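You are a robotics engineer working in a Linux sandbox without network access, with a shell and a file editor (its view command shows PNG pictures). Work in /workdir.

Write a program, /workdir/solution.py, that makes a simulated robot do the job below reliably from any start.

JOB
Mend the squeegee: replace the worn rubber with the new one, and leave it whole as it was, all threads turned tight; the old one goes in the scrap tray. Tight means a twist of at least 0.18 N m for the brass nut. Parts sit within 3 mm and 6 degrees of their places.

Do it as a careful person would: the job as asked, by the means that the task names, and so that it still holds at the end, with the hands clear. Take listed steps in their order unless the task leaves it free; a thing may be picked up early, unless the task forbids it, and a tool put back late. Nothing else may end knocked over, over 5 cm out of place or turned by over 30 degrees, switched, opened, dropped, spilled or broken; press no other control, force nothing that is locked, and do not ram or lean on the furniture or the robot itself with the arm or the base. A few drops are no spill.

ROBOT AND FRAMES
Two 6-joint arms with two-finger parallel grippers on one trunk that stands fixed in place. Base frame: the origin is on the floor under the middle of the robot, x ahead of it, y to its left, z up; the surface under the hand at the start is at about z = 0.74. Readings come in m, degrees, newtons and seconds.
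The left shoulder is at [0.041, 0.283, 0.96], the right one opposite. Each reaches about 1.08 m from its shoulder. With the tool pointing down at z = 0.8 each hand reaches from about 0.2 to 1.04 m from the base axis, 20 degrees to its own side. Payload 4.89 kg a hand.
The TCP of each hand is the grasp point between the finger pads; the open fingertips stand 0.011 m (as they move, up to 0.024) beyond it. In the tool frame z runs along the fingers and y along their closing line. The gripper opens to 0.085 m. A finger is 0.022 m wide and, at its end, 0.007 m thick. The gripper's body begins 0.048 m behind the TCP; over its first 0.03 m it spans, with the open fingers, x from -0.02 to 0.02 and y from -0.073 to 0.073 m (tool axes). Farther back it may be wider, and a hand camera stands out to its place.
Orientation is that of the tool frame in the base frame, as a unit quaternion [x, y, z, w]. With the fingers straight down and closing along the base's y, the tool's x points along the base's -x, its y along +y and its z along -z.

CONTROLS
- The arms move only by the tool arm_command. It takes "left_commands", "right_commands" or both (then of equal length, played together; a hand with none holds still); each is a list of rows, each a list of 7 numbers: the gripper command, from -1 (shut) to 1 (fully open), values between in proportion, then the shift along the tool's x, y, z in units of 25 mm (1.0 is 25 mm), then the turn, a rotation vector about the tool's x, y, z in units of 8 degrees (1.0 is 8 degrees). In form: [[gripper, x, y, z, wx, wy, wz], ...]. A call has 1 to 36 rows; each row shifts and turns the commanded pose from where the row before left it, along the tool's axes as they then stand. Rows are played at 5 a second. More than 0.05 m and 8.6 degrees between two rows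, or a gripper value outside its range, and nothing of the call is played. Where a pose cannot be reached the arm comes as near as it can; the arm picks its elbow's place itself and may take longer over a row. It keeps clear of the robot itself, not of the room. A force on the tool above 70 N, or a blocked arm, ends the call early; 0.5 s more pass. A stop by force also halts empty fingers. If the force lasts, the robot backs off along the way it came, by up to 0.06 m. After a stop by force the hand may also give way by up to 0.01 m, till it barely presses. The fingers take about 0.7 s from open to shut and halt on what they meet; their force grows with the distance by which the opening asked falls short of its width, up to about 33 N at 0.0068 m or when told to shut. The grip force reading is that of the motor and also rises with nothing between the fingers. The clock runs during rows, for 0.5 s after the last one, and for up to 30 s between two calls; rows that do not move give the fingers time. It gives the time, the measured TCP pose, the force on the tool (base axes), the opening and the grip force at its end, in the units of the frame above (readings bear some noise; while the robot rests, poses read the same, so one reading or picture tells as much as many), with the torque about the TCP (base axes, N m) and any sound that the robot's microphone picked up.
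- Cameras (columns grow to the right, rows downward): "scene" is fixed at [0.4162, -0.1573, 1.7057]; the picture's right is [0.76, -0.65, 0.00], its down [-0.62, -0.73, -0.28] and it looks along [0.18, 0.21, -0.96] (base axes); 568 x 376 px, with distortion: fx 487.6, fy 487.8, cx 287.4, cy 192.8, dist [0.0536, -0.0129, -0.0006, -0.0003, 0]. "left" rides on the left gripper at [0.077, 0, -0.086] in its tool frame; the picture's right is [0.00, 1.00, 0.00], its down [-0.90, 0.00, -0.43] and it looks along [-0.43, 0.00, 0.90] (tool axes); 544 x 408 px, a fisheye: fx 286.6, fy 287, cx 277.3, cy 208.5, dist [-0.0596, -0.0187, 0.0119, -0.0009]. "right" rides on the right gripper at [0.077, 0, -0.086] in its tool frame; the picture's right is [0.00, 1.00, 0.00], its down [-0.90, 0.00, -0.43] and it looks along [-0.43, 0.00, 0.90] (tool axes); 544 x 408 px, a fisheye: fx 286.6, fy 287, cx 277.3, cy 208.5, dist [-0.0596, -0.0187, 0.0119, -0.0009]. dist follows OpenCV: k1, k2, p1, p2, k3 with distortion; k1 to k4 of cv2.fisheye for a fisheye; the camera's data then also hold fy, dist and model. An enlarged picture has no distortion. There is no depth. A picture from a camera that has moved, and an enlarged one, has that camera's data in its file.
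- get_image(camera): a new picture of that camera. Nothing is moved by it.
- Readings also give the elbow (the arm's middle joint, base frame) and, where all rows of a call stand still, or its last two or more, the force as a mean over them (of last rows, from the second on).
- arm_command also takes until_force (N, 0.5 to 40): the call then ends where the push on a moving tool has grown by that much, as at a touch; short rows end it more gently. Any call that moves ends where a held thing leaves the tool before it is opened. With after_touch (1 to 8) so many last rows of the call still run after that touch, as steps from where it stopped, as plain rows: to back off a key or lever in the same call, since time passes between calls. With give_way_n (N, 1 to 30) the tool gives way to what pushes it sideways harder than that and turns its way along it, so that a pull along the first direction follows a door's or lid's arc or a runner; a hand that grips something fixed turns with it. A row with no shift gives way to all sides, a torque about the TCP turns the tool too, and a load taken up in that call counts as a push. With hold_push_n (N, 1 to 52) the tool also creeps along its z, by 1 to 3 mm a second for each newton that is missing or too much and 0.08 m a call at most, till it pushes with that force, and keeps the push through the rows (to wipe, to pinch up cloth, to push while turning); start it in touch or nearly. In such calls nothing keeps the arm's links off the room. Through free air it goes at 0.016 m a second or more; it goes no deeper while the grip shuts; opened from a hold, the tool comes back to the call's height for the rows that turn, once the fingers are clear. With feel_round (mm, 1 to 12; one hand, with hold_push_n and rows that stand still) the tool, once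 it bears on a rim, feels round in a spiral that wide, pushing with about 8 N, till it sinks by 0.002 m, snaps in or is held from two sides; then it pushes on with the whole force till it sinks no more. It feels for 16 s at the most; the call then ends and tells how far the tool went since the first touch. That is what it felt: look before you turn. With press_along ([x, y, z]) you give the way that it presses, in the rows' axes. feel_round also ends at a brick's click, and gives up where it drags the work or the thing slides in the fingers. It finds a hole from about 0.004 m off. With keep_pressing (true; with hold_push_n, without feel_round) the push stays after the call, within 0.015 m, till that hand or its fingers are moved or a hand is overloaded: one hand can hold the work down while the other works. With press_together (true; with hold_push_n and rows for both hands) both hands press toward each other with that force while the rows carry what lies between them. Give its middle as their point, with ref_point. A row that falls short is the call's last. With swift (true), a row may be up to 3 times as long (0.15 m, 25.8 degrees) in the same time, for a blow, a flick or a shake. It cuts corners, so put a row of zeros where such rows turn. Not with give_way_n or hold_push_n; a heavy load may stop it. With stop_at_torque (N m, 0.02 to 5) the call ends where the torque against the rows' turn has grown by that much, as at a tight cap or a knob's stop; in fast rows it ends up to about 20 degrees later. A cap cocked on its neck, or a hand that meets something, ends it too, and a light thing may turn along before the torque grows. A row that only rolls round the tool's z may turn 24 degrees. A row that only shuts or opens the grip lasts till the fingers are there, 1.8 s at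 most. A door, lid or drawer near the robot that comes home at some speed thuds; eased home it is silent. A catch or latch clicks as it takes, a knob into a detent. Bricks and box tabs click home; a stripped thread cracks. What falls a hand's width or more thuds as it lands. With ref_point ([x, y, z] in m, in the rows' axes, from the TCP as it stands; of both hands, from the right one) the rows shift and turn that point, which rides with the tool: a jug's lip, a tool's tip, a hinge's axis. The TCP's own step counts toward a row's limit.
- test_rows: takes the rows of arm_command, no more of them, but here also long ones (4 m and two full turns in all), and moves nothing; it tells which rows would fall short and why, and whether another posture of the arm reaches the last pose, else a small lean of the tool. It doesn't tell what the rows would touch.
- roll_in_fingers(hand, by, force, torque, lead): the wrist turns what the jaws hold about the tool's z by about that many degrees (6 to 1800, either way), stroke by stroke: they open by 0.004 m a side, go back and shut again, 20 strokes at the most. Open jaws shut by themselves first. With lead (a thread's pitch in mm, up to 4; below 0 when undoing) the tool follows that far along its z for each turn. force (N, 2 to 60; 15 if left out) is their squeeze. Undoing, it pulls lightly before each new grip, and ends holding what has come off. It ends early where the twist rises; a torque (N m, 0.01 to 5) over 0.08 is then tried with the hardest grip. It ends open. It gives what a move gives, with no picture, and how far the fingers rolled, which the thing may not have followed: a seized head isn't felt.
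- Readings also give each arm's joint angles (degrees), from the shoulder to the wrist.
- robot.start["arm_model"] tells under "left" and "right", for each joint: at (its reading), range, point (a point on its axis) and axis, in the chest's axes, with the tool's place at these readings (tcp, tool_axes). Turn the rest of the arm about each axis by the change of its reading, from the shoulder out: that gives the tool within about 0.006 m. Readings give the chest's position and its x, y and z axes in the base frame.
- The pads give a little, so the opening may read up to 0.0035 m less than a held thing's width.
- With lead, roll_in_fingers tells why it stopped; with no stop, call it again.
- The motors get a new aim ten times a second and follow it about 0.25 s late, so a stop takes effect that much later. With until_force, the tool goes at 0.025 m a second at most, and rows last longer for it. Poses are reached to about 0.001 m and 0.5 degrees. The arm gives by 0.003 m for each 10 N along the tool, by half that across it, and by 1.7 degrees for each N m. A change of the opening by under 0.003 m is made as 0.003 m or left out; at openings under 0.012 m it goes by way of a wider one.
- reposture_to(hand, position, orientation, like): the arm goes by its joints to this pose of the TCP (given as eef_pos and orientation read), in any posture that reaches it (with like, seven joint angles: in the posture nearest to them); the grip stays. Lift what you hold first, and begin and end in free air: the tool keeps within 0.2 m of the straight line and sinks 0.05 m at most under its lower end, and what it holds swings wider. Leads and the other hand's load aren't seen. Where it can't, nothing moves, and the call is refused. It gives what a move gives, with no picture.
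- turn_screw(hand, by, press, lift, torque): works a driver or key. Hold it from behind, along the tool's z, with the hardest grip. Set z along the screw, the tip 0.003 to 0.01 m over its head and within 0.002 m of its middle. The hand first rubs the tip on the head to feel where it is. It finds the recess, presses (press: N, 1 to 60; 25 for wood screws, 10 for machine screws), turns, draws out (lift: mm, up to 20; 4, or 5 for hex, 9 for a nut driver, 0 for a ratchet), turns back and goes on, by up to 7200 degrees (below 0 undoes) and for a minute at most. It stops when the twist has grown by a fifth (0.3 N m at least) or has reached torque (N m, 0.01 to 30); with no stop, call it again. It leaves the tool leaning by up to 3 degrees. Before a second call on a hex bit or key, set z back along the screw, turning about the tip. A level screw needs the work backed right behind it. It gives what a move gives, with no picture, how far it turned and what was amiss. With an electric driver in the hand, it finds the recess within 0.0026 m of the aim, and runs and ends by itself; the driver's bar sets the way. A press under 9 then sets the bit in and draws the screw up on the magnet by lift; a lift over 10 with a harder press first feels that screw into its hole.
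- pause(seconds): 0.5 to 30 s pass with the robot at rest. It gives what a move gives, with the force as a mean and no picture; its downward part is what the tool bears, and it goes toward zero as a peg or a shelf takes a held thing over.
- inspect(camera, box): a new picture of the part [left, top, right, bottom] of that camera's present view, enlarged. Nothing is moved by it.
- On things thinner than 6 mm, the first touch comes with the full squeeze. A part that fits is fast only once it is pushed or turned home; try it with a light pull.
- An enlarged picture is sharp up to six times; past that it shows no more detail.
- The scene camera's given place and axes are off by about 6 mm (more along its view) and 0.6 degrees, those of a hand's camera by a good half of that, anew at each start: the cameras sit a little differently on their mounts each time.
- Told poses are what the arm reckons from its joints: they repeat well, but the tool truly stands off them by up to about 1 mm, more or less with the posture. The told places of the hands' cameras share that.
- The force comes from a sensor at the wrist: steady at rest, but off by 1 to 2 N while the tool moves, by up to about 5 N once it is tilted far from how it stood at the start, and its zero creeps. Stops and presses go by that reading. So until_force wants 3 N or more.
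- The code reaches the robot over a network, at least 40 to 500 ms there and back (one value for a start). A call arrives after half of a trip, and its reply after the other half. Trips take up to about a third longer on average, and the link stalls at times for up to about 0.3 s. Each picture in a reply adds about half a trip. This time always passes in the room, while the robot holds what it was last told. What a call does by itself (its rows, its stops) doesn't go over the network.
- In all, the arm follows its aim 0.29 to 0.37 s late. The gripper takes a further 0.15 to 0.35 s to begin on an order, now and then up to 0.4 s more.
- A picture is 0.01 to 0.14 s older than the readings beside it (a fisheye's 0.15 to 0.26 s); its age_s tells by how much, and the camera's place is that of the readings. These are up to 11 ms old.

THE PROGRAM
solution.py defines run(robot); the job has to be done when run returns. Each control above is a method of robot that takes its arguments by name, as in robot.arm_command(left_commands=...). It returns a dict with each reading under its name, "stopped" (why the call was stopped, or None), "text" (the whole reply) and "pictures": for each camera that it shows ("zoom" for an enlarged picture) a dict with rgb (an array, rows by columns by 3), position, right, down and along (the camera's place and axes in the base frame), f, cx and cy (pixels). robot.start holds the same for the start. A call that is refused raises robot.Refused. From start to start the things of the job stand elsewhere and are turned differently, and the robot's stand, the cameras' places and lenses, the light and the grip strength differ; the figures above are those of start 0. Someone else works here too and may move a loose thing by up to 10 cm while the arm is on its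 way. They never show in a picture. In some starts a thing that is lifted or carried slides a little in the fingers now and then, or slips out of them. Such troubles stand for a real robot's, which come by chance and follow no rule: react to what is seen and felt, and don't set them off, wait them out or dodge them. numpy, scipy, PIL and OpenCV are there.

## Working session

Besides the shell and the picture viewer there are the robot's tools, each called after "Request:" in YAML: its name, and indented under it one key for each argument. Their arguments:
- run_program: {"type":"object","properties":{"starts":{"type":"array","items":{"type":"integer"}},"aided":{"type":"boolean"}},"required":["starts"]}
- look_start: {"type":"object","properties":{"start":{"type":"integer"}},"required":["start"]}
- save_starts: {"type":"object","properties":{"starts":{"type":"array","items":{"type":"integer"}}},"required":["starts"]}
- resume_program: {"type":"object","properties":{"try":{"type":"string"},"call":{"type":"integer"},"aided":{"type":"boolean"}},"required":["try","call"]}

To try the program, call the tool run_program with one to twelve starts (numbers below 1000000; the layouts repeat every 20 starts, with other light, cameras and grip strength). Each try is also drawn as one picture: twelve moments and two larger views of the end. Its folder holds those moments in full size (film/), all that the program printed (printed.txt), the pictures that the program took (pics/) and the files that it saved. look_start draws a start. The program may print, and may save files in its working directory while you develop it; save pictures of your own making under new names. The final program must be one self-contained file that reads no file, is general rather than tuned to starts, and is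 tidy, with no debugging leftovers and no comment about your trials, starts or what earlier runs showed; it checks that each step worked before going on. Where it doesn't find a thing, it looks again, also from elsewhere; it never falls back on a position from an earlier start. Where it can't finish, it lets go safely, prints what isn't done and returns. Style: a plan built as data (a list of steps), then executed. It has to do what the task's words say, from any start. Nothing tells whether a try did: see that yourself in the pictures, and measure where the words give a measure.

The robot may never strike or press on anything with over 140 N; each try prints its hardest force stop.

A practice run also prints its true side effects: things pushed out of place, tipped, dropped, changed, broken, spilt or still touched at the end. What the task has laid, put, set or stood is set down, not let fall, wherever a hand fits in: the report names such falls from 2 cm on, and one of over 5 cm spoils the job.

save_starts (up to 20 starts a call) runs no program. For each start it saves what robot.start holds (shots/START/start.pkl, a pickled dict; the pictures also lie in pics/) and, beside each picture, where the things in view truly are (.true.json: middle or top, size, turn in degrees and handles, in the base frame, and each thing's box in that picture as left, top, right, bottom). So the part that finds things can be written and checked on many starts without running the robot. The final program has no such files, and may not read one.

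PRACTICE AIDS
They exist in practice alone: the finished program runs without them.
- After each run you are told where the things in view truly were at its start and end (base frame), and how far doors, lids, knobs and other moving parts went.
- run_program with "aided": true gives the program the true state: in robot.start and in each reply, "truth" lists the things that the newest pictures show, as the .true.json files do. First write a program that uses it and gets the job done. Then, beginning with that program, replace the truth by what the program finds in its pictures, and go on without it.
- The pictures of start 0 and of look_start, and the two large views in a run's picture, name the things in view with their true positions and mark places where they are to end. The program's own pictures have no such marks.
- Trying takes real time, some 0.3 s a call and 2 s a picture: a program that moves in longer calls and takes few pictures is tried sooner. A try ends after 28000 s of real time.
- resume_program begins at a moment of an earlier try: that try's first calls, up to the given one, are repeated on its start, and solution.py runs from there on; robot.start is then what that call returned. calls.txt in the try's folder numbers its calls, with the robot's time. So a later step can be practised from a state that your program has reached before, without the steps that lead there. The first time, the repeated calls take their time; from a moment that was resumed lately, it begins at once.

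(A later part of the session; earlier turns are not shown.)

```bash
cd /workdir; cat src/bench.py src/job.py
```

```text
# ---------------------------------------------------------------- finding, taking and setting down

CROSSING = 0.075  # an empty hand crosses the work with its TCP this high
CLEARANCE = STUD_TOP + 0.007  # a carried part's lowest point stays this high
LOOKOUTS = [(-0.05, 0.0), (-0.05, 0.14), (-0.05, -0.14), (-0.17, 0.0)]
NUT_GRIP = 0.0025 + fingertip(HUB_WIDTH)  # height of the TCP over the foot of a nut that it holds
NUT_OPENING = 0.044
BITE = 0.006  # how far the fingertips reach down the sides of a strip

Load = namedtuple('Load', 'key grasp origin width')


class Bench:
    """Both arms, what is known of the things before them, and the skills that all steps share."""

    def __init__(self, robot):
        self.rng = np.random.default_rng(0)
        self.arms = [Arm(robot, 'left'), Arm(robot, 'right')]
        self.frames = {}  # the squeegee's pose as each arm measures it
        self.places = {}  # where each part was last seen; the nuts go by their numbers
        self.load = None

    @property
    def squeegee(self):
        return self.frames[self.arm]

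    def at(self, x, y, z, yaw=0.0):
        return self.squeegee @ level([x, y, z], yaw)

    def height(self, pose):
        return pose[2, 3] - self.squeegee[2, 3]

    def go(self, pose, arm=None):
        (arm or self.arm).travel(pose, (self.squeegee[2, 3] if self.frames else BAR_HEIGHT) + CROSSING)

    def park(self, arm):
        aside = level([0.5, arm.shoulder[1] + (self.squeegee[1, 3] / 2 if self.frames else 0), 1.0])
        if np.linalg.norm(arm.place - aside[:3, 3]) > 0.03:
            self.go(aside, arm)

    def switch(self, arm):
        """Work with this arm; the other one gets out of its way."""
        self.park(self.arms[arm is self.arms[0]])
        self.arm = arm
        return arm

    def use(self, *poses):
        return self.switch(min(self.arms, key=lambda arm: max(map(arm.distance, poses))))

    def look_from(self, pose, *details):
        self.go(pose)
        return self.arm.look(*details)

    def fit_near(self, shape, views, pose, spread):
        """The best fit within a few times the spread of a pose."""
        seeds = nudged(pose, self.rng.normal(size=(2000, 6)) * spread * 1.5)
        return search(shape, views, seeds, np.array(spread), self.rng)

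    def fit_within(self, part, views, pose, radius, avoid):
        """The best fit of any heading within a radius of a pose, away from the poses to avoid."""
        centre = np.append(pose[:2, 3], self.squeegee[2, 3] + part.rest)
        seeds = scatter(part.shape, views[-1], centre, radius, self.rng, part.rise, part.spread[3] * 1.5)
        for other in avoid:
            seeds = seeds[np.linalg.norm(seeds[:, :2, 3] - other[:2, 3], axis=1) > 0.022]
        return search(part.shape, views, seeds, part.spread, self.rng) if len(seeds) else Fit(pose, -1, 0)

    def spot(self, part, guess, avoid=()):
        """A view that shows a part, and its rough pose. The search widens from where it is thought to be."""
        self.arm.jaws = OPEN
        for x, y in LOOKOUTS:
            lookout = level([guess[0, 3] + x, guess[1, 3] + y, self.squeegee[2, 3] + 0.15], heading(guess))
            views = self.look_from(self.arm.easiest(lookout))
            for radius in (0.03, 0.13, 0.33):
                fit = self.fit_within(part, views, guess, radius, avoid)
                if fit.colour > 0.4 and fit.edges > part.doubtful:
                    return views, fit.pose
        raise Failed(f'the {part.name} is not to be seen')

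    def locate(self, part, key=None, avoid=()):
        """The pose of a part on which two views agree."""
        key = part if key is None else key
        views, pose = self.spot(part, self.places[key], avoid)
        for turn in (0, 50, -50):
            above = raised(upright(pose), max(0.085, 0.06 - self.height(pose))) @ frame(turn=turn * UP)
            views = views[-1:] + self.look_from(self.arm.easiest(above))
            fit = self.fit_within(part, views, pose, 0.04, avoid)
            if fit.colour > 0.4:
                pose = self.places[key] = fit.pose
                if fit.edges > part.certain:
                    return pose
        raise Failed(f'the views of the {part.name} do not agree')

    def feel(self, spot, margin, force=3):
        """How far over a spot the shut fingers meet something, pressing with a force."""
        self.arm.jaws = SHUT
        self.go(self.arm.easiest(raised(spot, fingertip(SHUT) + margin)))
        require(self.arm.lower(margin + 0.012, force), 'the fingers met nothing')
        return self.arm.place[2] - fingertip(SHUT) - spot[2, 3]

    def reach(self, grip, opening, slack):
        """Lower the open fingers to a grip; true if nothing kept them more than the slack from it."""
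        arm = self.arm
        arm.jaws = opening
        self.go(grip @ frame(0.028 * UP))
        arm.settle(grip @ frame(0.028 * UP))
        if not arm.play(arm.rows(arm.pose, grip, 0.003), until_force=4):
            return True
        return placed(np.linalg.inv(grip), arm.place)[2] < slack

    def take(self, key, pose, width, lowest, clearance=CLEARANCE):
        """Shut the fingers on a part at this pose and lift its lowest point clear of the work."""
        arm = self.arm
        arm.set_jaws(SHUT)
        require(abs(arm.width - width + 0.001) < 0.003, f'the fingers shut to {arm.width * 1000:.0f} mm')
        self.load = Load(key, np.linalg.inv(arm.pose) @ pose, pose, arm.width)
        rise = max(0.012, self.squeegee[2, 3] + clearance - lowest)
        require(not arm.play(arm.rows(arm.pose, raised(arm.pose, rise), 0.005), until_force=12), 'the part is caught')

    def holding(self):
        return self.load is not None and self.arm.width > self.load.width - 0.003

    def hand_for(self, pose):
        return pose @ np.linalg.inv(self.load.grasp)

    def carry(self, pose, turned_by=1.0):
        """Bring the load to a pose; it has its last heading after the given share of the way."""
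        aim = self.hand_for(pose)
        self.arm.move(frame((1 - turned_by) * (self.arm.place - aim[:3, 3])) @ aim, aim, stride=0.02)
        require(self.holding(), 'the part slipped out of the fingers')

    def regard_load(self, shape, spread, *details):
        """Measure anew how the load sits in the fingers."""
        pose = self.arm.pose @ self.load.grasp
        views = self.arm.look(*(placed(pose, point) for point in details))
        fit = refine(shape, views, pose, spread)
        if fit.edges < 0.75:
            fit = max(fit, self.fit_near(shape, views, pose, spread), key=lambda option: option.edges)
        require(fit.edges > 0.6, 'the part in the fingers is not clearly seen')
        if np.trace(np.linalg.inv(pose) @ fit.pose) < 2:
            fit = fit._replace(pose=fit.pose @ HALF_TURN)
        self.load = self.load._replace(grasp=np.linalg.inv(self.arm.pose) @ fit.pose)

    def lower_load(self, pose):
        """Lower the load toward a pose till it bears on something; gives how far over the pose that is."""
        arm, aim = self.arm, self.hand_for(pose)
        if not arm.play(arm.rows(arm.pose, raised(aim, 0.005), 0.003), until_force=4):
            arm.play(arm.rows(arm.pose, raised(arm.pose, -0.012), 0.001), until_force=3)
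        require(self.holding(), 'the part slipped out of the fingers')
        return arm.place[2] - aim[2, 3]

    def release(self):
        """Open the fingers a little and draw them clear."""
        arm = self.arm
        if self.load:
            self.places[self.load.key] = arm.pose @ self.load.grasp
            self.load = None
        if arm.jaws == SHUT:
            arm.set_jaws(min(arm.width + 0.012, OPEN))
        arm.move(arm.pose @ frame(0.035 * UP))

    def let_go(self):
        """After a failure: put back what is still held and lift the hand clear."""
        try:
            if self.holding():
                arm, origin = self.arm, self.load.origin
                rise = max(0.0, CLEARANCE + 0.005 - self.height(arm.pose @ self.load.grasp))
                arm.move(raised(arm.pose, rise), stride=0.005)
                self.carry(raised(origin, max(0.012, CLEARANCE + 0.005 - self.height(origin))))
                self.lower_load(origin)
        finally:
            self.release()

    def pick_strip(self, strip, pose, goal):
        """Take a strip across its middle, or beside that where the fingers find no room."""
        arm = self.arm
        pose = upright(pose) if tilt(pose) < 2 else pose
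        turn = min(np.eye(4), HALF_TURN, key=lambda turn: max(abs(arm.wrist(end @ turn)) for end in (pose, goal)))
        depth = strip.thickness / 2 - BITE + fingertip(strip.width)
        for along in (0, 0.025, -0.025):
            if self.reach(pose @ frame([along, 0, depth]) @ turn, strip.width + 0.013, slack=0.001):
                return self.take(strip, pose, strip.width, placed(pose, strip.shape.hulls[0].points)[:, 2].min())
            arm.move(arm.pose @ frame(0.02 * UP))
        raise Failed(f'the fingers find no room beside the {strip.name}')

    def see_nut(self, pose, rise):
        """Views from over a place, and the nut that stands there at up to a rise, if there is one."""
        self.arm.jaws = NUT_OPENING
        views = self.look_from(self.arm.easiest(raised(pose, 0.072)), placed(pose, 0.01 * UP))
        seeds = pose @ frame(self.rng.uniform([-0.006, -0.006, -0.001], [0.006, 0.006, rise], (4000, 3)),
                             self.rng.uniform(-90, 90, (4000, 1)) * UP)
        fit = search(NUT.shape, views[1:], seeds, np.array([0.0015, 0.0015, 0.0015, 0, 0, 8]), self.rng)
        return views, fit.pose if fit.colour > 0.45 and fit.edges > 0.75 else None

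    def find_nut(self, number):
        """The pose of a loose nut: the one left under this number, or else one that no other number claims."""
        nut = self.see_nut(upright(self.places[number]), 0.002)[1]
        if nut is None:
            others = [self.places[other] for other in range(len(STUD_X)) if other != number]
            nut = self.see_nut(self.locate(NUT, number, others), 0.002)[1]
        require(nut is not None, 'the nut does not stand upright')
        self.places[number] = nut
        return nut

    def pick_nut(self, number):
        nut = self.find_nut(number)
        require(self.reach(self.arm.easiest(raised(nut, NUT_GRIP)), 0.03, slack=0.002), 'the nut is boxed in')
        passes_others = abs(placed(np.linalg.inv(self.squeegee), nut[:3, 3])[0] - STUD_X[number]) > 0.03
        self.take(number, nut, HUB_WIDTH, nut[2, 3], CLEARANCE + 0.008 * passes_others)


# ---------------------------------------------------------------- the steps

SEARCH_PLACES = [(0.66, 0.0), (0.66, 0.25), (0.66, -0.25), (0.45, 0.0), (0.45, 0.3), (0.45, -0.3), (0.8, 0.0)]
NUT_ROW = -0.108  # the nuts wait on the board behind the cradle
STACK_ROW = 0.075  # the bar and the worn rubber wait in front of it
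THREAD = 0.006  # how far a nut travels on its stud
FIRST_WING_ANGLE = 28  # started at this angle to the bar, a nut ends with its wings about along it
TIGHT = 0.26  # N m, well over the 0.18 asked for


class Job(Bench):

    def find_squeegee(self):
        for x, y in SEARCH_PLACES:
            lookout = level([x, y, BAR_HEIGHT + 0.2])
            self.use(lookout).jaws = OPEN
            views = self.look_from(lookout)
            seeds = scatter(SQUEEGEE, views[0], np.array([x, y, BAR_HEIGHT]), 0.3, self.rng)
            fit = search(SQUEEGEE, views, seeds, TRAY.spread, self.rng)
            if fit.colour > 0.35 and fit.edges > 0.25:
                self.frames = {arm: fit.pose for arm in self.arms}
                return
        raise Failed('the squeegee is not to be seen')

    def measure_squeegee(self, side):
        """View it from three sides and touch its bar; that also tells how this hand's camera sits."""
        arm = self.switch(next(arm for arm in self.arms if arm.side == side))
        arm.jaws, rough, sightings = OPEN, self.squeegee, []
        facing = arm.neutral(rough) + wrap(heading(rough) - arm.neutral(rough), 90)
        for turn, height in ((0, 0.14), (90, 0.09), (0, 0.075), (-90, 0.075)):
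            views = self.look_from(level(raised(rough, height)[:3, 3], facing + turn), placed(rough, 0.01 * UP))
            rough = self.fit_near(SQUEEGEE, views[:1], rough, (0.005, 0.004, 0, 0, 0, 1)).pose
            fit = refine(SQUEEGEE, views, rough, (0.003, 0.003, 0.004, 0.5, 0.5, 1), 0.003)
            require(fit.colour > 0.35 and fit.edges > 0.5, 'the squeegee is not clearly seen')
            sightings.append((views, fit.pose))
        _, rough, _ = calibrate(sightings, rough)
        rough = raised(rough, self.feel(rough @ frame([STUD_X[2] / 2, 0, 0]), 0.012))
        mount, squeegee, error = calibrate(sightings, rough)
        require(error < 0.0005, 'the views of the squeegee do not agree')
        arm.mount, arm.board_colour, self.frames[arm] = mount, sightings[2][0][0].board, squeegee
        self.places.update({number: self.at(x, 0, 0) for number, x in enumerate(STUD_X)})

    def find_part(self, part):
        self.places[part] = self.spot(part, level(self.squeegee[:3, 3]))[1]

    def see_stud(self, number):
        return self.see_nut(self.at(STUD_X[number], 0, 0), STUD_TOP)

    def wound_up(self, pose, direction):
        """The pose or its half turn, whichever leaves the wrist room for a long stroke."""
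        return pose if -150 <= direction * self.arm.wrist(pose) < 30 else pose @ HALF_TURN

    def strokes(self, number, direction, **stops):
        """Turn the nut between the fingers by half turns, anticlockwise for direction 1.

        Yields after each, with the nut still held: its height, and whether a stop ended the stroke.
        """
        arm = self.arm
        axis, height = arm.place.copy(), self.height(arm.pose) - NUT_GRIP
        for _ in range(24):
            self.rest_force, self.rest_twist = arm.force, arm.twist
            arm.jaws, angle = SHUT, 90 * direction - arm.wrist(arm.pose)
            rise = np.clip(height + PITCH * angle / 360, 0, max(THREAD, height)) - height
            stopped = arm.play(arm.still() + arm.roll_rows(angle, rise), **stops)
            require(abs(arm.width - HUB_WIDTH) < 0.003, 'the nut is not between the fingers')
            height += rise
            yield height, stopped
            axis[2], arm.jaws = self.squeegee[2, 3] + height + NUT_GRIP, NUT_OPENING
            back = -180 * direction if direction * arm.wrist(arm.pose) > 30 else 0
            arm.play(arm.still() + arm.rows(arm.pose, level(axis, heading(arm.pose))) + arm.roll_rows(back))
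        raise Failed(f'nut {number + 1} turns without end')

    def grip_on_stud(self, nut, direction):
        nut = raised(nut, -self.height(nut)) if self.height(nut) < 0.001 else nut
        grip = self.wound_up(raised(nut, NUT_GRIP), direction)
        require(self.reach(grip, NUT_OPENING, slack=0.001), 'the fingers do not get round the nut')
        self.arm.settle(grip)

    def comes_free(self):
        """Try the held nut with a light pull."""
        arm, held = self.arm, self.arm.pose
        arm.move(raised(held, 0.003))
        if arm.force[2] - self.rest_force[2] > -1.5:
            return True
        arm.move(held)
        return False

    def take_nut_off(self, number):
        arm = self.use(self.squeegee)
        nut = self.see_stud(number)[1]
        if nut is None:
            self.pick_nut(number)
        else:
            self.grip_on_stud(nut, 1)
            at_top = 0
            for height, _ in self.strokes(number, 1):
                at_top += height > THREAD - 0.0002
                if at_top > 1 and self.comes_free():
                    break
            nut = arm.pose @ frame(-NUT_GRIP * UP)
            self.take(number, nut, HUB_WIDTH, nut[2, 3])
        wait = self.at(STUD_X[number], NUT_ROW, BOARD)
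        wait = min(wait, wait @ HALF_TURN, key=lambda pose: abs(arm.wrist(self.hand_for(pose)) - arm.wrist(arm.pose)))
        self.load = self.load._replace(origin=wait)
        self.carry(raised(wait, self.height(arm.pose @ self.load.grasp) - BOARD))
        self.lower_load(wait)
        self.release()
        require(self.height(self.find_nut(number)) < BOARD + 0.003, 'the nut does not stand on the board')

    def lift_stack(self):
        """The handle's ridge leaves no room for a finger, so both hands take the bar and rubber by the ends."""
        inward = []
        for arm in self.arms:
            squeegee = self.frames[arm]
            end = np.sign(squeegee[1, 0] * arm.shoulder[1])
            corner = squeegee @ level([end * (HALF_LENGTH + 0.004), 0.004, CRADLE_TOP], 90 + 90 * end)
            arm.jaws = 0.02
            touching = corner @ frame(turn=[0, -4, 0]) @ frame([-0.011, 0, fingertip(arm.jaws)])
            self.go(raised(touching, 0.02), arm)
            arm.settle(raised(touching, 0.02))
            require(not arm.lower(0.016, 4, 0.003) and arm.lower(0.008), "the cradle's end is not where it was seen")
            arm.move(raised(arm.pose, 0.0008))
            inward.append(corner[:3, 0])
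        inward, rest = np.array(inward), [arm.force for arm in self.arms]

        def squeeze():
            return np.mean([(force - arm.force) @ way for arm, force, way in zip(self.arms, rest, inward)])

        try:
            move_both(self.arms, 0.004 * inward, 0.002)
            for _ in range(8):
                if squeeze() < 10:
                    move_both(self.arms, 0.001 * inward, 0.002)
            for shift, stride in ((0.036 * UP, 0.003), (STACK_ROW * self.squeegee[:3, 1], 0.01)):
                require(squeeze() > 5, 'the hands have no hold on the worn rubber')
                move_both(self.arms, [shift, shift], stride)
        finally:
            move_both(self.arms, [-0.052 * UP] * 2, 0.002, until_force=4)
            move_both(self.arms, -0.008 * inward, 0.002)
            move_both(self.arms, [0.08 * UP] * 2, 0.02)

    def bare_studs(self):
        self.lift_stack()
        self.places[WORN] = self.at(0, STACK_ROW + WORN.hole_offset, WORN.rest)
        self.places[BAR] = self.at(0, STACK_ROW, BAR.rest + WORN.thickness)
        self.use(self.squeegee).jaws = OPEN
        view, = self.look_from(self.arm.easiest(self.at(0, 0, 0.11)))
        ledge = placed(self.squeegee, grid(ALONG, [-0.008, 0.011], LEDGE))
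        require(view.at(view.likeness('handle'), view.project(ledge)).mean() > 0, 'the studs are still covered')

    def measure_studs(self, views, searching):
        spread = (0.0015, 0.0015, 0.0003, 0, 0, 0.7)
        fit = (self.fit_near(STUDS, views, self.squeegee, spread) if searching
               else refine(STUDS, views, self.squeegee, spread, 0.0015))
        if fit.edges > 0.55 and self.squeegee[:3, 0] @ fit.pose[:3, 0] < 0:
            fit = fit._replace(pose=fit.pose @ HALF_TURN)
        if fit.edges > 0.55:
            self.frames[self.arm] = raised(fit.pose, -self.height(fit.pose))
        return fit.edges > 0.55

    def put_on_studs(self, strip):
        """Measure the studs from beside them and the held strip over them, then slide it down."""
        arm, seat = self.arm, SEATS[strip]
        over = CLEARANCE + strip.thickness / 2 - seat[2, 3]
        ahead = np.sign(self.hand_for(self.squeegee @ seat)[:3, 0] @ self.squeegee[:3, 0])
        for x, y in ((0, 0), (0, 0), (0, 0.001), (0, -0.001), (0.001, 0), (-0.001, 0)):
            self.carry(self.at(0.015 * ahead, 0.065, seat[2, 3] + over), turned_by=0.35)
            studs = placed(self.squeegee, [[STUD_X[0] * ahead, 0, 0.005], [0, 0, 0.005]])
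            require(self.measure_studs(arm.look(*studs), searching=True), 'the studs are not clearly seen')
            goal = self.at(x, y, 0) @ seat
            self.carry(raised(goal, over))
            self.regard_load(strip.squeezed(arm.width), (0.004, 0.001, 0.002, 1.5, 2, 0.7),
                             [STUD_X[0] * ahead, -strip.hole_offset, 0], [0, -strip.hole_offset, 0])
            arm.settle(self.hand_for(raised(goal, over)))
            lowest = max(0.0, RIDGE_TOP + BITE - seat[2, 3] - strip.thickness / 2)
            if self.lower_load(raised(goal, lowest)) < 0.008:
                return self.release()
            arm.move(self.hand_for(raised(goal, over)), stride=0.005)
        raise Failed(f'the {strip.name} does not go onto the studs')

    def off_seat(self, strip, pose):
        """How far a strip's ends lie beside and above their places on the studs."""
        ends = grid([STUD_X[0], STUD_X[2]], -strip.hole_offset, -strip.thickness / 2)
        holes = placed(np.linalg.inv(self.squeegee) @ pose, ends)
        beside = np.hypot(np.abs(holes[:, 0]) - STUD_X[2], holes[:, 1]).max()
        return beside, holes[:, 2].max() - SEATS[strip][2, 3] + strip.thickness / 2

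    def fit_strip(self, strip):
        self.use(self.places[strip], self.squeegee)
        pose, goal = self.locate(strip), self.squeegee @ SEATS[strip]
        beside, above = self.off_seat(strip, pose)
        if beside > 0.003 or above > 0.015:
            if not strip.hole_offset and pose[:3, 0] @ goal[:3, 0] < 0:
                pose = pose @ HALF_TURN
            self.pick_strip(strip, pose, goal)
            self.put_on_studs(strip)
            beside, above = self.off_seat(strip, self.locate(strip))
            require(beside < 0.003 and above < 0.015, f'the {strip.name} does not lie on the studs')
        top = SEATS[strip][2, 3] + strip.thickness / 2
        for x in (STUD_X[0] / 2, STUD_X[2] / 2):
            gap = self.feel(self.at(x, 0, top), max(above, 0) + 0.005, force=6)
        require(abs(gap) < 0.0015, f'the {strip.name} does not lie flat in its seat')

    def in_tray(self, pose, tray):
        corners = placed(np.linalg.inv(tray) @ pose, WORN.shape.hulls[0].points)
        return np.all(np.abs(corners[:, :2]) < np.add(TRAY_INSIDE, 0.002)) and corners[:, 2].max() < -0.007

    def scrap_worn(self):
        arm = self.use(self.places[WORN], self.places[TRAY])
        tray, pose = self.locate(TRAY), self.locate(WORN)
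        if self.in_tray(pose, tray):
            return
        goals = [raised(tray, WORN.thickness / 2 - TRAY_DEPTH) @ turn for turn in (np.eye(4), HALF_TURN)]
        start = arm.easiest(pose)
        goal = min(goals, key=lambda goal: abs(arm.wrist(goal)) + abs(arm.wrist(goal) - arm.wrist(start)))
        self.pick_strip(WORN, start, goal)
        self.carry(raised(goal, CLEARANCE + WORN.thickness / 2 - self.height(goal)))
        require(self.lower_load(goal) < 0.005, 'the worn rubber does not go down into the tray')
        self.release()
        require(self.in_tray(self.locate(WORN), self.locate(TRAY)), 'the worn rubber does not lie in the tray')

    def start_nut(self, number):
        """Set a loose nut on the tip of its stud."""
        arm = self.arm
        self.pick_nut(number)
        goal = self.at(STUD_X[number], 0, THREAD, FIRST_WING_ANGLE)
        goal = self.wound_up(self.hand_for(goal), -1) @ self.load.grasp
        self.carry(raised(goal, self.height(arm.pose @ self.load.grasp) - THREAD))
        self.regard_load(NUT.shape, (0.002, 0.0007, 0.002, 1, 4, 6), 0.01 * UP)
        grasp = self.load.grasp
        require(np.hypot(*grasp[:2, 3]) < 0.0015 and tilt(grasp) < 5, 'the nut has slid in the fingers')
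        self.load = self.load._replace(grasp=upright(grasp))
        arm.settle(self.hand_for(raised(goal, CLEARANCE - THREAD)))
        require(abs(self.lower_load(goal)) < 0.002, 'the nut does not go onto the stud')
        self.places[number], self.load = goal, None

    def snug(self):
        """Go on in small steps till the twist, read twice at rest, is enough; false if it does not rise."""
        arm, twists = self.arm, []
        while arm.wrist(arm.pose) > -155 and (len(twists) < 8 or max(twists[-2:]) > 0.08):
            arm.play(arm.roll_rows(-5) + arm.still(2))
            twists.append(arm.twist - self.rest_twist)
            if len(twists) > 1 and min(twists[-2:]) > TIGHT:
                return True
        return False

    def put_nut_on(self, number):
        arm = self.use(self.squeegee)
        views, nut = self.see_stud(number)
        if nut is None:
            self.measure_studs(views, searching=False)
            self.start_nut(number)
        else:
            self.grip_on_stud(nut, -1)
            arm.set_jaws(SHUT)
        if self.height(arm.pose) - NUT_GRIP > THREAD - 0.002:
            arm.move(raised(arm.pose, -0.0012))
        for _, stopped in self.strokes(number, -1, stop_at_torque=0.1):
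            if stopped and self.snug():
                break
        arm.set_jaws(NUT_OPENING)
        self.release()
        nut = self.see_stud(number)[1]
        require(nut is not None and self.height(nut) < 0.0015, 'the nut is not down on the bar')
        self.places[number] = nut

    def withdraw(self):
        for arm in self.arms:
            self.park(arm)


# ---------------------------------------------------------------- the plan

Step = namedtuple('Step', 'title action arguments')

PLAN = [
    Step('find the squeegee', Job.find_squeegee, ()),
    *(Step(f'measure it with the {side} hand', Job.measure_squeegee, (side,)) for side in ('left', 'right')),
    *(Step(f'find the {part.name}', Job.find_part, (part,)) for part in (NEW, TRAY)),
    *(Step(f'take nut {number + 1} off', Job.take_nut_off, (number,)) for number in (0, 1, 2)),
    Step('lift the clamp bar and the worn rubber off', Job.bare_studs, ()),
    *(Step(f'put the {strip.name} on the studs', Job.fit_strip, (strip,)) for strip in (NEW, BAR)),
    Step('lay the worn rubber in the scrap tray', Job.scrap_worn, ()),
    *(Step(f'put nut {number + 1} on and turn it tight', Job.put_nut_on, (number,)) for number in (1, 0, 2)),
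]
ATTEMPTS = 5


def attempt(title, action, *arguments, robot):
    """Run an action; true if it worked, else it says why not."""
    try:
        action(*arguments)
    except (Failed, robot.Refused) as failure:
        print(f'{title}: {failure}')
        return False
    return True


def run(robot):
    job = Job(robot)
    for index, step in enumerate(PLAN):
        for _ in range(ATTEMPTS):
            if attempt(step.title, step.action, job, *step.arguments, robot=robot):
                break
            attempt('let go', job.let_go, robot=robot)
        else:
            print('Not done:', '; '.join(left.title for left in PLAN[index:]))
            break
    else:
        print('Done: the squeegee has its new rubber, its nuts are tight and the worn rubber is in the tray.')
    attempt('withdraw', job.withdraw, robot=robot)
```

```bash
cd /workdir; cat dev/hook.py; cat dev/vt.py; cat dev/mont.py dev/pk.py
```

```text
# ======== development hook (not part of the final program)
import pickle as _pk, time as _tm
np.set_printoptions(precision=4, suppress=True, linewidth=220)
def _log(*a):
    with open('log.txt', 'a') as f: print(*a, file=f)
class _Proxy:
    def __init__(s, robot): s._r = robot; s.n = 0; s.truth = []; s.time = robot.start['time_s']; s.pics = 0
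    def __getattr__(s, name):
        f = getattr(s._r, name)
        if name in ('start', 'Refused'): return f
        def call(**k):
            r = f(**k); s.n += 1; s.time = r.get('time_s', s.time)
            t = r.get('truth')
            if t and name == 'get_image': s.truth = t['things'] if isinstance(t, dict) else t
            if name == 'arm_command':
                for side in ('left', 'right'):
                    if side + '_commands' in k:
                        H = frame(r[side + '_eef_pos'], Rotation.from_quat(r[side + '_orientation']).as_rotvec(degrees=True)) @ FLIP
                        more = [l for l in r['text'].split('\n') if l and not l.startswith(('left', 'right', 'chest', 'time', 'stopped'))]
                        _log(f"   .{s.n} {s.time:.0f}s {side[0]} n{len(k[side + '_commands'])}", H[:3, 3], f'y{heading(H):.1f} t{tilt(H):.1f} w', r[side + '_width'], 'f', r[side + '_ft_force'], 'tz', r[side + '_ft_torque'][2], {a: b for a, b in k.items() if 'commands' not in a} or '', (r['stopped'] or '')[:75], str(more)[:100] if more else '')
            return r
        return call
_P = None; _J = None
_NAMES = {id(NEW.shape): 'new rubber', id(WORN.shape): 'worn rubber', id(BAR.shape): 'clamp bar', id(NUT.shape): 'brass nut', id(TRAY.shape): 'scrap tray', id(SQUEEGEE): 'clamp bar', id(STUDS): 'handle'}
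_look = Arm.look
def _look2(self, *d):
    v = _look(self, *d); _P.pics += 1
    for w in v: w.tag = _P.pics
    out = {'views': [dict(w.lens, rgb=cv2.imencode('.png', w.lens['rgb'])[1]) for w in v], 'mount': self.mount, 'tool': self.pose @ FLIP, 'w': self.width, 'board': self.board_colour, 'truth': _P.truth, 'side': self.side, 'squeegee': _J.frames.get(self)}
    _pk.dump(out, open(f'v{_P.pics:03d}.pkl', 'wb')); return v
Arm.look = _look2
def _report(kind, shape, views, fit):
    name = _NAMES.get(id(shape)) or {'green': 'new rubber', 'steel': 'clamp bar', 'worn': 'worn rubber'}[shape.spots[0][0]]
    p = fit.pose; c = placed(p, {'brass nut': [0, 0, .01], 'scrap tray': [0, 0, -.014], 'handle': [0, -.024, -.009]}.get(name, [0, 0, -.005 * (shape is SQUEEGEE)]))
    xs = [x for x in _P.truth if name in x['name']]; e = ''
    if xs:
        x = min(xs, key=lambda x: np.linalg.norm(x['centre'] - c)); e = f"ERR {((c - x['centre']) * 1e3).round(1)} yaw {wrap(heading(p) - x['yaw'] - 90 * (name == 'scrap tray'), 180):.1f} true tilt {x['tilt']}"
    _log(f'  {kind} {name} v{[w.tag for w in views]}', p[:3, 3], f'y{heading(p):.1f} t{tilt(p):.1f} col {fit.colour:.2f} edg {fit.edges:.2f}', e)
_search, _refine, _calibrate = search, refine, calibrate
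_depth = [0]
def search(shape, views, *a):
    _depth[0] += 1; fit = _search(shape, views, *a); _depth[0] -= 1; _report('search', shape, views, fit); return fit
def refine(shape, views, *a):
    fit = _refine(shape, views, *a)
    if not _depth[0]: _report('refine', shape, views, fit)
    return fit
def calibrate(*a):
    r = _calibrate(*a); _log('  calibrate', r[0] * [1e3, 1e3, 1e3, 1, 1, 1], r[1][:3, 3], round(heading(r[1]), 2), round(r[2] * 1e3, 2)); return r
_KEYS = {'NEW': NEW, 'WORN': WORN, 'BAR': BAR, 'TRAY': TRAY}
_attempt = attempt
def attempt(title, action, *arguments, robot):
    j = _J; names = {v: k for k, v in _KEYS.items()}
    st = {'arms': [(a.mount.tolist(), None if a.board_colour is None else a.board_colour.tolist(), a.jaws) for a in j.arms], 'arm': j.arms.index(j.arm), 'frames': [j.frames[a].tolist() for a in j.arms] if j.frames else None, 'places': {names.get(k, k): v.tolist() for k, v in j.places.items()}, 'title': title}
    open(f'state{_P.n:04d}.txt', 'w').write(repr(st).replace('np.float64', 'float'))
    _log(f'== {title} (call {_P.n}, {_P.time:.0f}s)')
    def wrapped(*a):
        try: action(*a)
        except Exception as e: _log('!! FAILED', repr(e)); raise
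    return _attempt(title, wrapped, *arguments, robot=robot)
_init = Job.__init__
def _init2(self, robot):
    global _J
    _init(self, robot); _J = self
    if _STATE:
        for a, (m, b, w) in zip(self.arms, _STATE['arms']): a.mount, a.board_colour, a.jaws = np.array(m), b and np.array(b), w
        self.arm = self.arms[_STATE['arm']]; self.frames = dict(zip(self.arms, map(np.array, _STATE['frames'])))
        self.places = {_KEYS.get(k, k): np.array(v) for k, v in _STATE['places'].items()}
Job.__init__ = _init2
_run = run
_STATE = None; _LAST = None
def run(robot):
    global _P
    _P = _Proxy(robot)
    titles = [s.title for s in PLAN]
    PLAN[:] = PLAN[titles.index(_STATE['title']) if _STATE else 0:next(i + 1 for i, t in enumerate(titles) if _LAST in t) if _LAST else None]
    _run(_P); _log('END', _P.time)
import pickle,glob,sys,time,os
from PIL import Image,ImageDraw
exec(''.join(open(f'/workdir/src/{n}.py').read() for n in ('head','geometry','shapes','vision')))
np.set_printoptions(precision=4,suppress=True,linewidth=200)
rng=np.random.default_rng(0)
def load(f,mount=np.zeros(6)):
    p=pickle.load(open(f if f.endswith('.pkl') else f+'.pkl','rb'))
    tool=np.eye(4); tool[:3,:3]=Rotation.from_quat(p['q']).as_matrix(); tool[:3,3]=p['p']
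    v=[View(p['wide'],mount,tool,p['w'])]
    if 'zoom' in p: v.append(View(p['zoom'],mount,tool,p['w'],v[0].board))
    t=p['truth']; t=t['things'] if isinstance(t,dict) else t
    return v,t,tool
def tr(t,name): return [x for x in t if name in x['name']]
def draw(v,items=(),mask=True,scale=1,text=''):
    im=v.lens['rgb'].copy()
    if mask: im[~v.clear]=im[~v.clear]//2+np.array([0,0,100],np.uint8)
    im=cv2.resize(im,None,fx=scale,fy=scale,interpolation=cv2.INTER_CUBIC)
    for sh,pose in items:
        s=sh.visible(placed(np.linalg.inv(pose),v.camera[:3,3]))
        for u in (v.project(placed(pose,sh.points[s]))+.5)*scale-.5:
            if np.all(np.abs(u)<5000): cv2.circle(im,(int(round(u[0]*16)),int(round(u[1]*16))),12,(0,255,255),-1,cv2.LINE_AA,4)
    cv2.putText(im,text,(3,14),0,.45,(255,255,0),1)
    return im
def mont(ims,cols,out='v/a.png'):
    h=max(i.shape[0] for i in ims); w=max(i.shape[1] for i in ims)
    M=np.zeros((h*((len(ims)+cols-1)//cols),w*cols,3),np.uint8)
    for k,i in enumerate(ims): M[k//cols*h:k//cols*h+i.shape[0],k%cols*w:k%cols*w+i.shape[1]]=i
    Image.fromarray(M).save(out)
FLAT=np.array([.008,.005,0,0,0,6])
import sys
from PIL import Image, ImageDraw
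out,cols=sys.argv[1],int(sys.argv[2]); fs=sys.argv[3:]
sc=1.0
if fs[0].startswith('x'): sc=float(fs[0][1:]); fs=fs[1:]
ims=[Image.open(f).convert('RGB') for f in fs]
ims=[i.resize((int(i.width*sc),int(i.height*sc)),Image.LANCZOS) for i in ims]
w=max(i.width for i in ims);h=max(i.height for i in ims)
M=Image.new('RGB',(w*cols,h*((len(ims)+cols-1)//cols)))
for k,i in enumerate(ims):
    ImageDraw.Draw(i).text((3,3),fs[k].split('/')[-1],fill=(255,255,0))
    M.paste(i,(k%cols*w,k//cols*h))
M.save(out)
import sys,pickle
from PIL import Image, ImageDraw
out,cols,d=sys.argv[1],int(sys.argv[2]),sys.argv[3]
ims=[]
for t in sys.argv[4:]:
    k='zoom' if t.endswith('+') else 'wide'
    p=pickle.load(open(f"{d}/{t.rstrip('+')}.pkl",'rb'))
    i=Image.fromarray(p[k]['rgb']); ImageDraw.Draw(i).text((3,3),t,fill=(255,255,0)); ims.append(i)
w=max(i.width for i in ims);h=max(i.height for i in ims)
M=Image.new('RGB',(w*cols,h*((len(ims)+cols-1)//cols)))
for k,i in enumerate(ims): M.paste(i,(k%cols*w,k//cols*h))
M.save(out)
```

Request:
run_program:
  starts: [0,1,2]
  aided: true

```text
start 0: the program ran to its end; ended at 591 s after 237 calls; force stops 0; side effects: none; picture: runs/011_start0/film.png
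truly, at the start (base frame, m): new rubber middle [0.631, -0.255, 0.764], turned 0.0 degrees; clamp bar middle [0.629, -0.04, 0.774], turned -90.0 degrees; brass nut middle [0.629, 0.035, 0.789], turned -90.0 degrees; brass nut middle [0.629, -0.04, 0.789], turned -90.0 degrees; brass nut middle [0.629, -0.115, 0.789], turned -90.0 degrees; worn rubber middle [0.639, -0.04, 0.764], turned -90.0 degrees; scrap top [0.631, 0.2, 0.756], turned -90.0 degrees; scrap tray middle [0.631, 0.2, 0.766], turned -90.0 degrees; squeegee handle middle [0.605, -0.04, 0.77], turned -90.0 degrees; number two stencil middle [0.396, 0.35, 0.748], turned -94.0 degrees; mending board middle [0.631, -0.04, 0.752], turned -90.0 degrees; letter a stencil middle [0.636, 0.49, 0.748], turned -178.0 degrees
truly, at the end (base frame, m): new rubber middle [0.643, -0.24, 0.764], turned 2.0 degrees; clamp bar middle [0.634, -0.024, 0.774], turned -88.0 degrees; brass nut middle [0.524, 0.044, 0.762], turned -105.0 degrees; brass nut middle [0.521, -0.03, 0.762], turned -73.0 degrees; brass nut middle [0.522, -0.116, 0.762], turned 69.0 degrees; worn rubber middle [0.643, -0.024, 0.764], turned -88.0 degrees; scrap top [0.63, 0.215, 0.756], turned -88.0 degrees; number two stencil middle [0.396, 0.35, 0.748], turned -94.0 degrees; letter a stencil middle [0.636, 0.49, 0.748], turned -178.0 degrees; scrap tray middle [0.63, 0.215, 0.766], turned -88.0 degrees; red t-shirt middle [0.46, -0.737, 0.766], its own corners (two of the hem, then the upper outer ends) [[0.452, -0.755, 0.741], [0.511, -0.721, 0.741], [0.547, -0.699, 0.745], [0.387, -0.803, 0.741]], the middle of its top edge [0.575, -0.737, 0.741], 24% lying open
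take nut 2 off: the nut is not between the fingers
lift the clamp bar and the worn rubber off: the cradle's end is not where it was seen
lift the clamp bar and the worn rubber off: the cradle's end is not where it was seen
lift the clamp bar and the worn rubber off: the cradle's end is not where it was seen
lift the clamp bar and the worn rubber off: the cradle's end is not where it was seen
lift the clamp bar and the worn rubber off: the cradle's end is not where it was seen
Not done: lift the clamp bar and the worn rubber off; put the new rubber on the studs; put the clamp bar on the studs; lay the worn rubber in the scrap tray; put nut 2 on and turn it tight; put nut 1 on and turn it tight; put nut 3 on and turn it tight

start 1: the program ran to its end; ended at 830 s after 372 calls; force stops 0; side effects: none; picture: runs/011_start1/film.png
truly, at the start (base frame, m): new rubber middle [0.631, -0.205, 0.764], turned 0.0 degrees; clamp bar middle [0.629, 0.01, 0.774], turned -90.0 degrees; brass nut middle [0.629, 0.085, 0.789], turned -90.0 degrees; brass nut middle [0.629, 0.01, 0.789], turned -90.0 degrees; brass nut middle [0.629, -0.065, 0.789], turned -90.0 degrees; worn rubber middle [0.639, 0.01, 0.764], turned -90.0 degrees; scrap top [0.631, 0.25, 0.756], turned -90.0 degrees; scrap tray middle [0.631, 0.25, 0.766], turned -90.0 degrees; squeegee handle middle [0.605, 0.01, 0.77], turned -90.0 degrees; number two stencil middle [0.396, 0.4, 0.748], turned -94.0 degrees; mending board middle [0.631, 0.01, 0.752], turned -90.0 degrees; letter a stencil middle [0.636, 0.54, 0.748], turned -178.0 degrees
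truly, at the end (base frame, m): new rubber middle [0.64, 0.011, 0.764], turned -90.0 degrees; clamp bar middle [0.631, 0.01, 0.774], turned -90.0 degrees; brass nut middle [0.522, 0.085, 0.762], turned 69.0 degrees; brass nut middle [0.521, 0.014, 0.762], turned -108.0 degrees; brass nut middle [0.521, -0.064, 0.762], turned 69.0 degrees; worn rubber middle [0.634, 0.248, 0.76], turned 0.0 degrees; scrap top [0.632, 0.25, 0.756], turned -90.0 degrees; number two stencil middle [0.396, 0.4, 0.748], turned -94.0 degrees; letter a stencil middle [0.636, 0.54, 0.748], turned -178.0 degrees; scrap tray middle [0.632, 0.25, 0.766], turned -90.0 degrees; red t-shirt middle [0.46, -0.687, 0.766], its own corners (two of the hem, then the upper outer ends) [[0.453, -0.705, 0.741], [0.511, -0.671, 0.741], [0.547, -0.649, 0.745], [0.387, -0.753, 0.741]], the middle of its top edge [0.575, -0.686, 0.741], 24% lying open
lay the worn rubber in the scrap tray: the views of the worn rubber do not agree
lay the worn rubber in the scrap tray: the views of the worn rubber do not agree
lay the worn rubber in the scrap tray: the views of the worn rubber do not agree
lay the worn rubber in the scrap tray: the views of the worn rubber do not agree
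lay the worn rubber in the scrap tray: the views of the worn rubber do not agree
Not done: lay the worn rubber in the scrap tray; put nut 2 on and turn it tight; put nut 1 on and turn it tight; put nut 3 on and turn it tight

start 2: the program ran to its end; ended at 694 s after 294 calls; force stops 0; side effects: none; picture: runs/011_start2/film.png
truly, at the start (base frame, m): new rubber middle [0.731, -0.105, 0.764], turned 0.0 degrees; clamp bar middle [0.729, 0.11, 0.774], turned -90.0 degrees; brass nut middle [0.729, 0.185, 0.789], turned -90.0 degrees; brass nut middle [0.729, 0.11, 0.789], turned -90.0 degrees; brass nut middle [0.729, 0.035, 0.789], turned -90.0 degrees; worn rubber middle [0.739, 0.11, 0.764], turned -90.0 degrees; scrap top [0.731, 0.35, 0.756], turned -90.0 degrees; scrap tray middle [0.731, 0.35, 0.766], turned -90.0 degrees; squeegee handle middle [0.705, 0.11, 0.77], turned -90.0 degrees; number two stencil middle [0.496, 0.5, 0.748], turned -94.0 degrees; mending board middle [0.731, 0.11, 0.752], turned -90.0 degrees; squeegee leaflet middle [0.992, 0.179, 0.873], turned -90.0 degrees; letter a stencil middle [0.736, 0.64, 0.748], turned -178.0 degrees
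truly, at the end (base frame, m): new rubber middle [0.725, -0.115, 0.764], turned 0.0 degrees; clamp bar middle [0.723, 0.1, 0.774], turned -90.0 degrees; brass nut middle [0.615, 0.179, 0.762], turned 73.0 degrees; brass nut middle [0.614, 0.099, 0.762], turned -112.0 degrees; brass nut middle [0.621, 0.035, 0.762], turned -86.0 degrees; worn rubber middle [0.732, 0.1, 0.764], turned -90.0 degrees; scrap top [0.728, 0.34, 0.756], turned -90.0 degrees; number two stencil middle [0.496, 0.5, 0.748], turned -94.0 degrees; red t-shirt middle [0.56, -0.587, 0.766], its own corners (two of the hem, then the upper outer ends) [[0.552, -0.605, 0.741], [0.611, -0.571, 0.741], [0.647, -0.549, 0.745], [0.487, -0.653, 0.741]], the middle of its top edge [0.675, -0.587, 0.741], 24% lying open; scrap tray middle [0.728, 0.34, 0.766], turned -90.0 degrees; letter a stencil middle [0.736, 0.64, 0.748], turned -178.0 degrees
take nut 3 off: the nut is not between the fingers
take nut 3 off: the left hand was stopped: stopped in row 8 (left hand): the held thing left the tool; the commanded pose is now the measured one
take nut 3 off: the left hand was stopped: stopped in row 9 (left hand): the held thing left the tool; the commanded pose is now the measured one
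lift the clamp bar and the worn rubber off: the cradle's end is not where it was seen
lift the clamp bar and the worn rubber off: the cradle's end is not where it was seen
lift the clamp bar and the worn rubber off: the cradle's end is not where it was seen
lift the clamp bar and the worn rubber off: the cradle's end is not where it was seen
lift the clamp bar and the worn rubber off: the cradle's end is not where it was seen
Not done: lift the clamp bar and the worn rubber off; put the new rubber on the studs; put the clamp bar on the studs; lay the worn rubber in the scrap tray; put nut 2 on and turn it tight; put nut 1 on and turn it tight; put nut 3 on and turn it tight
```

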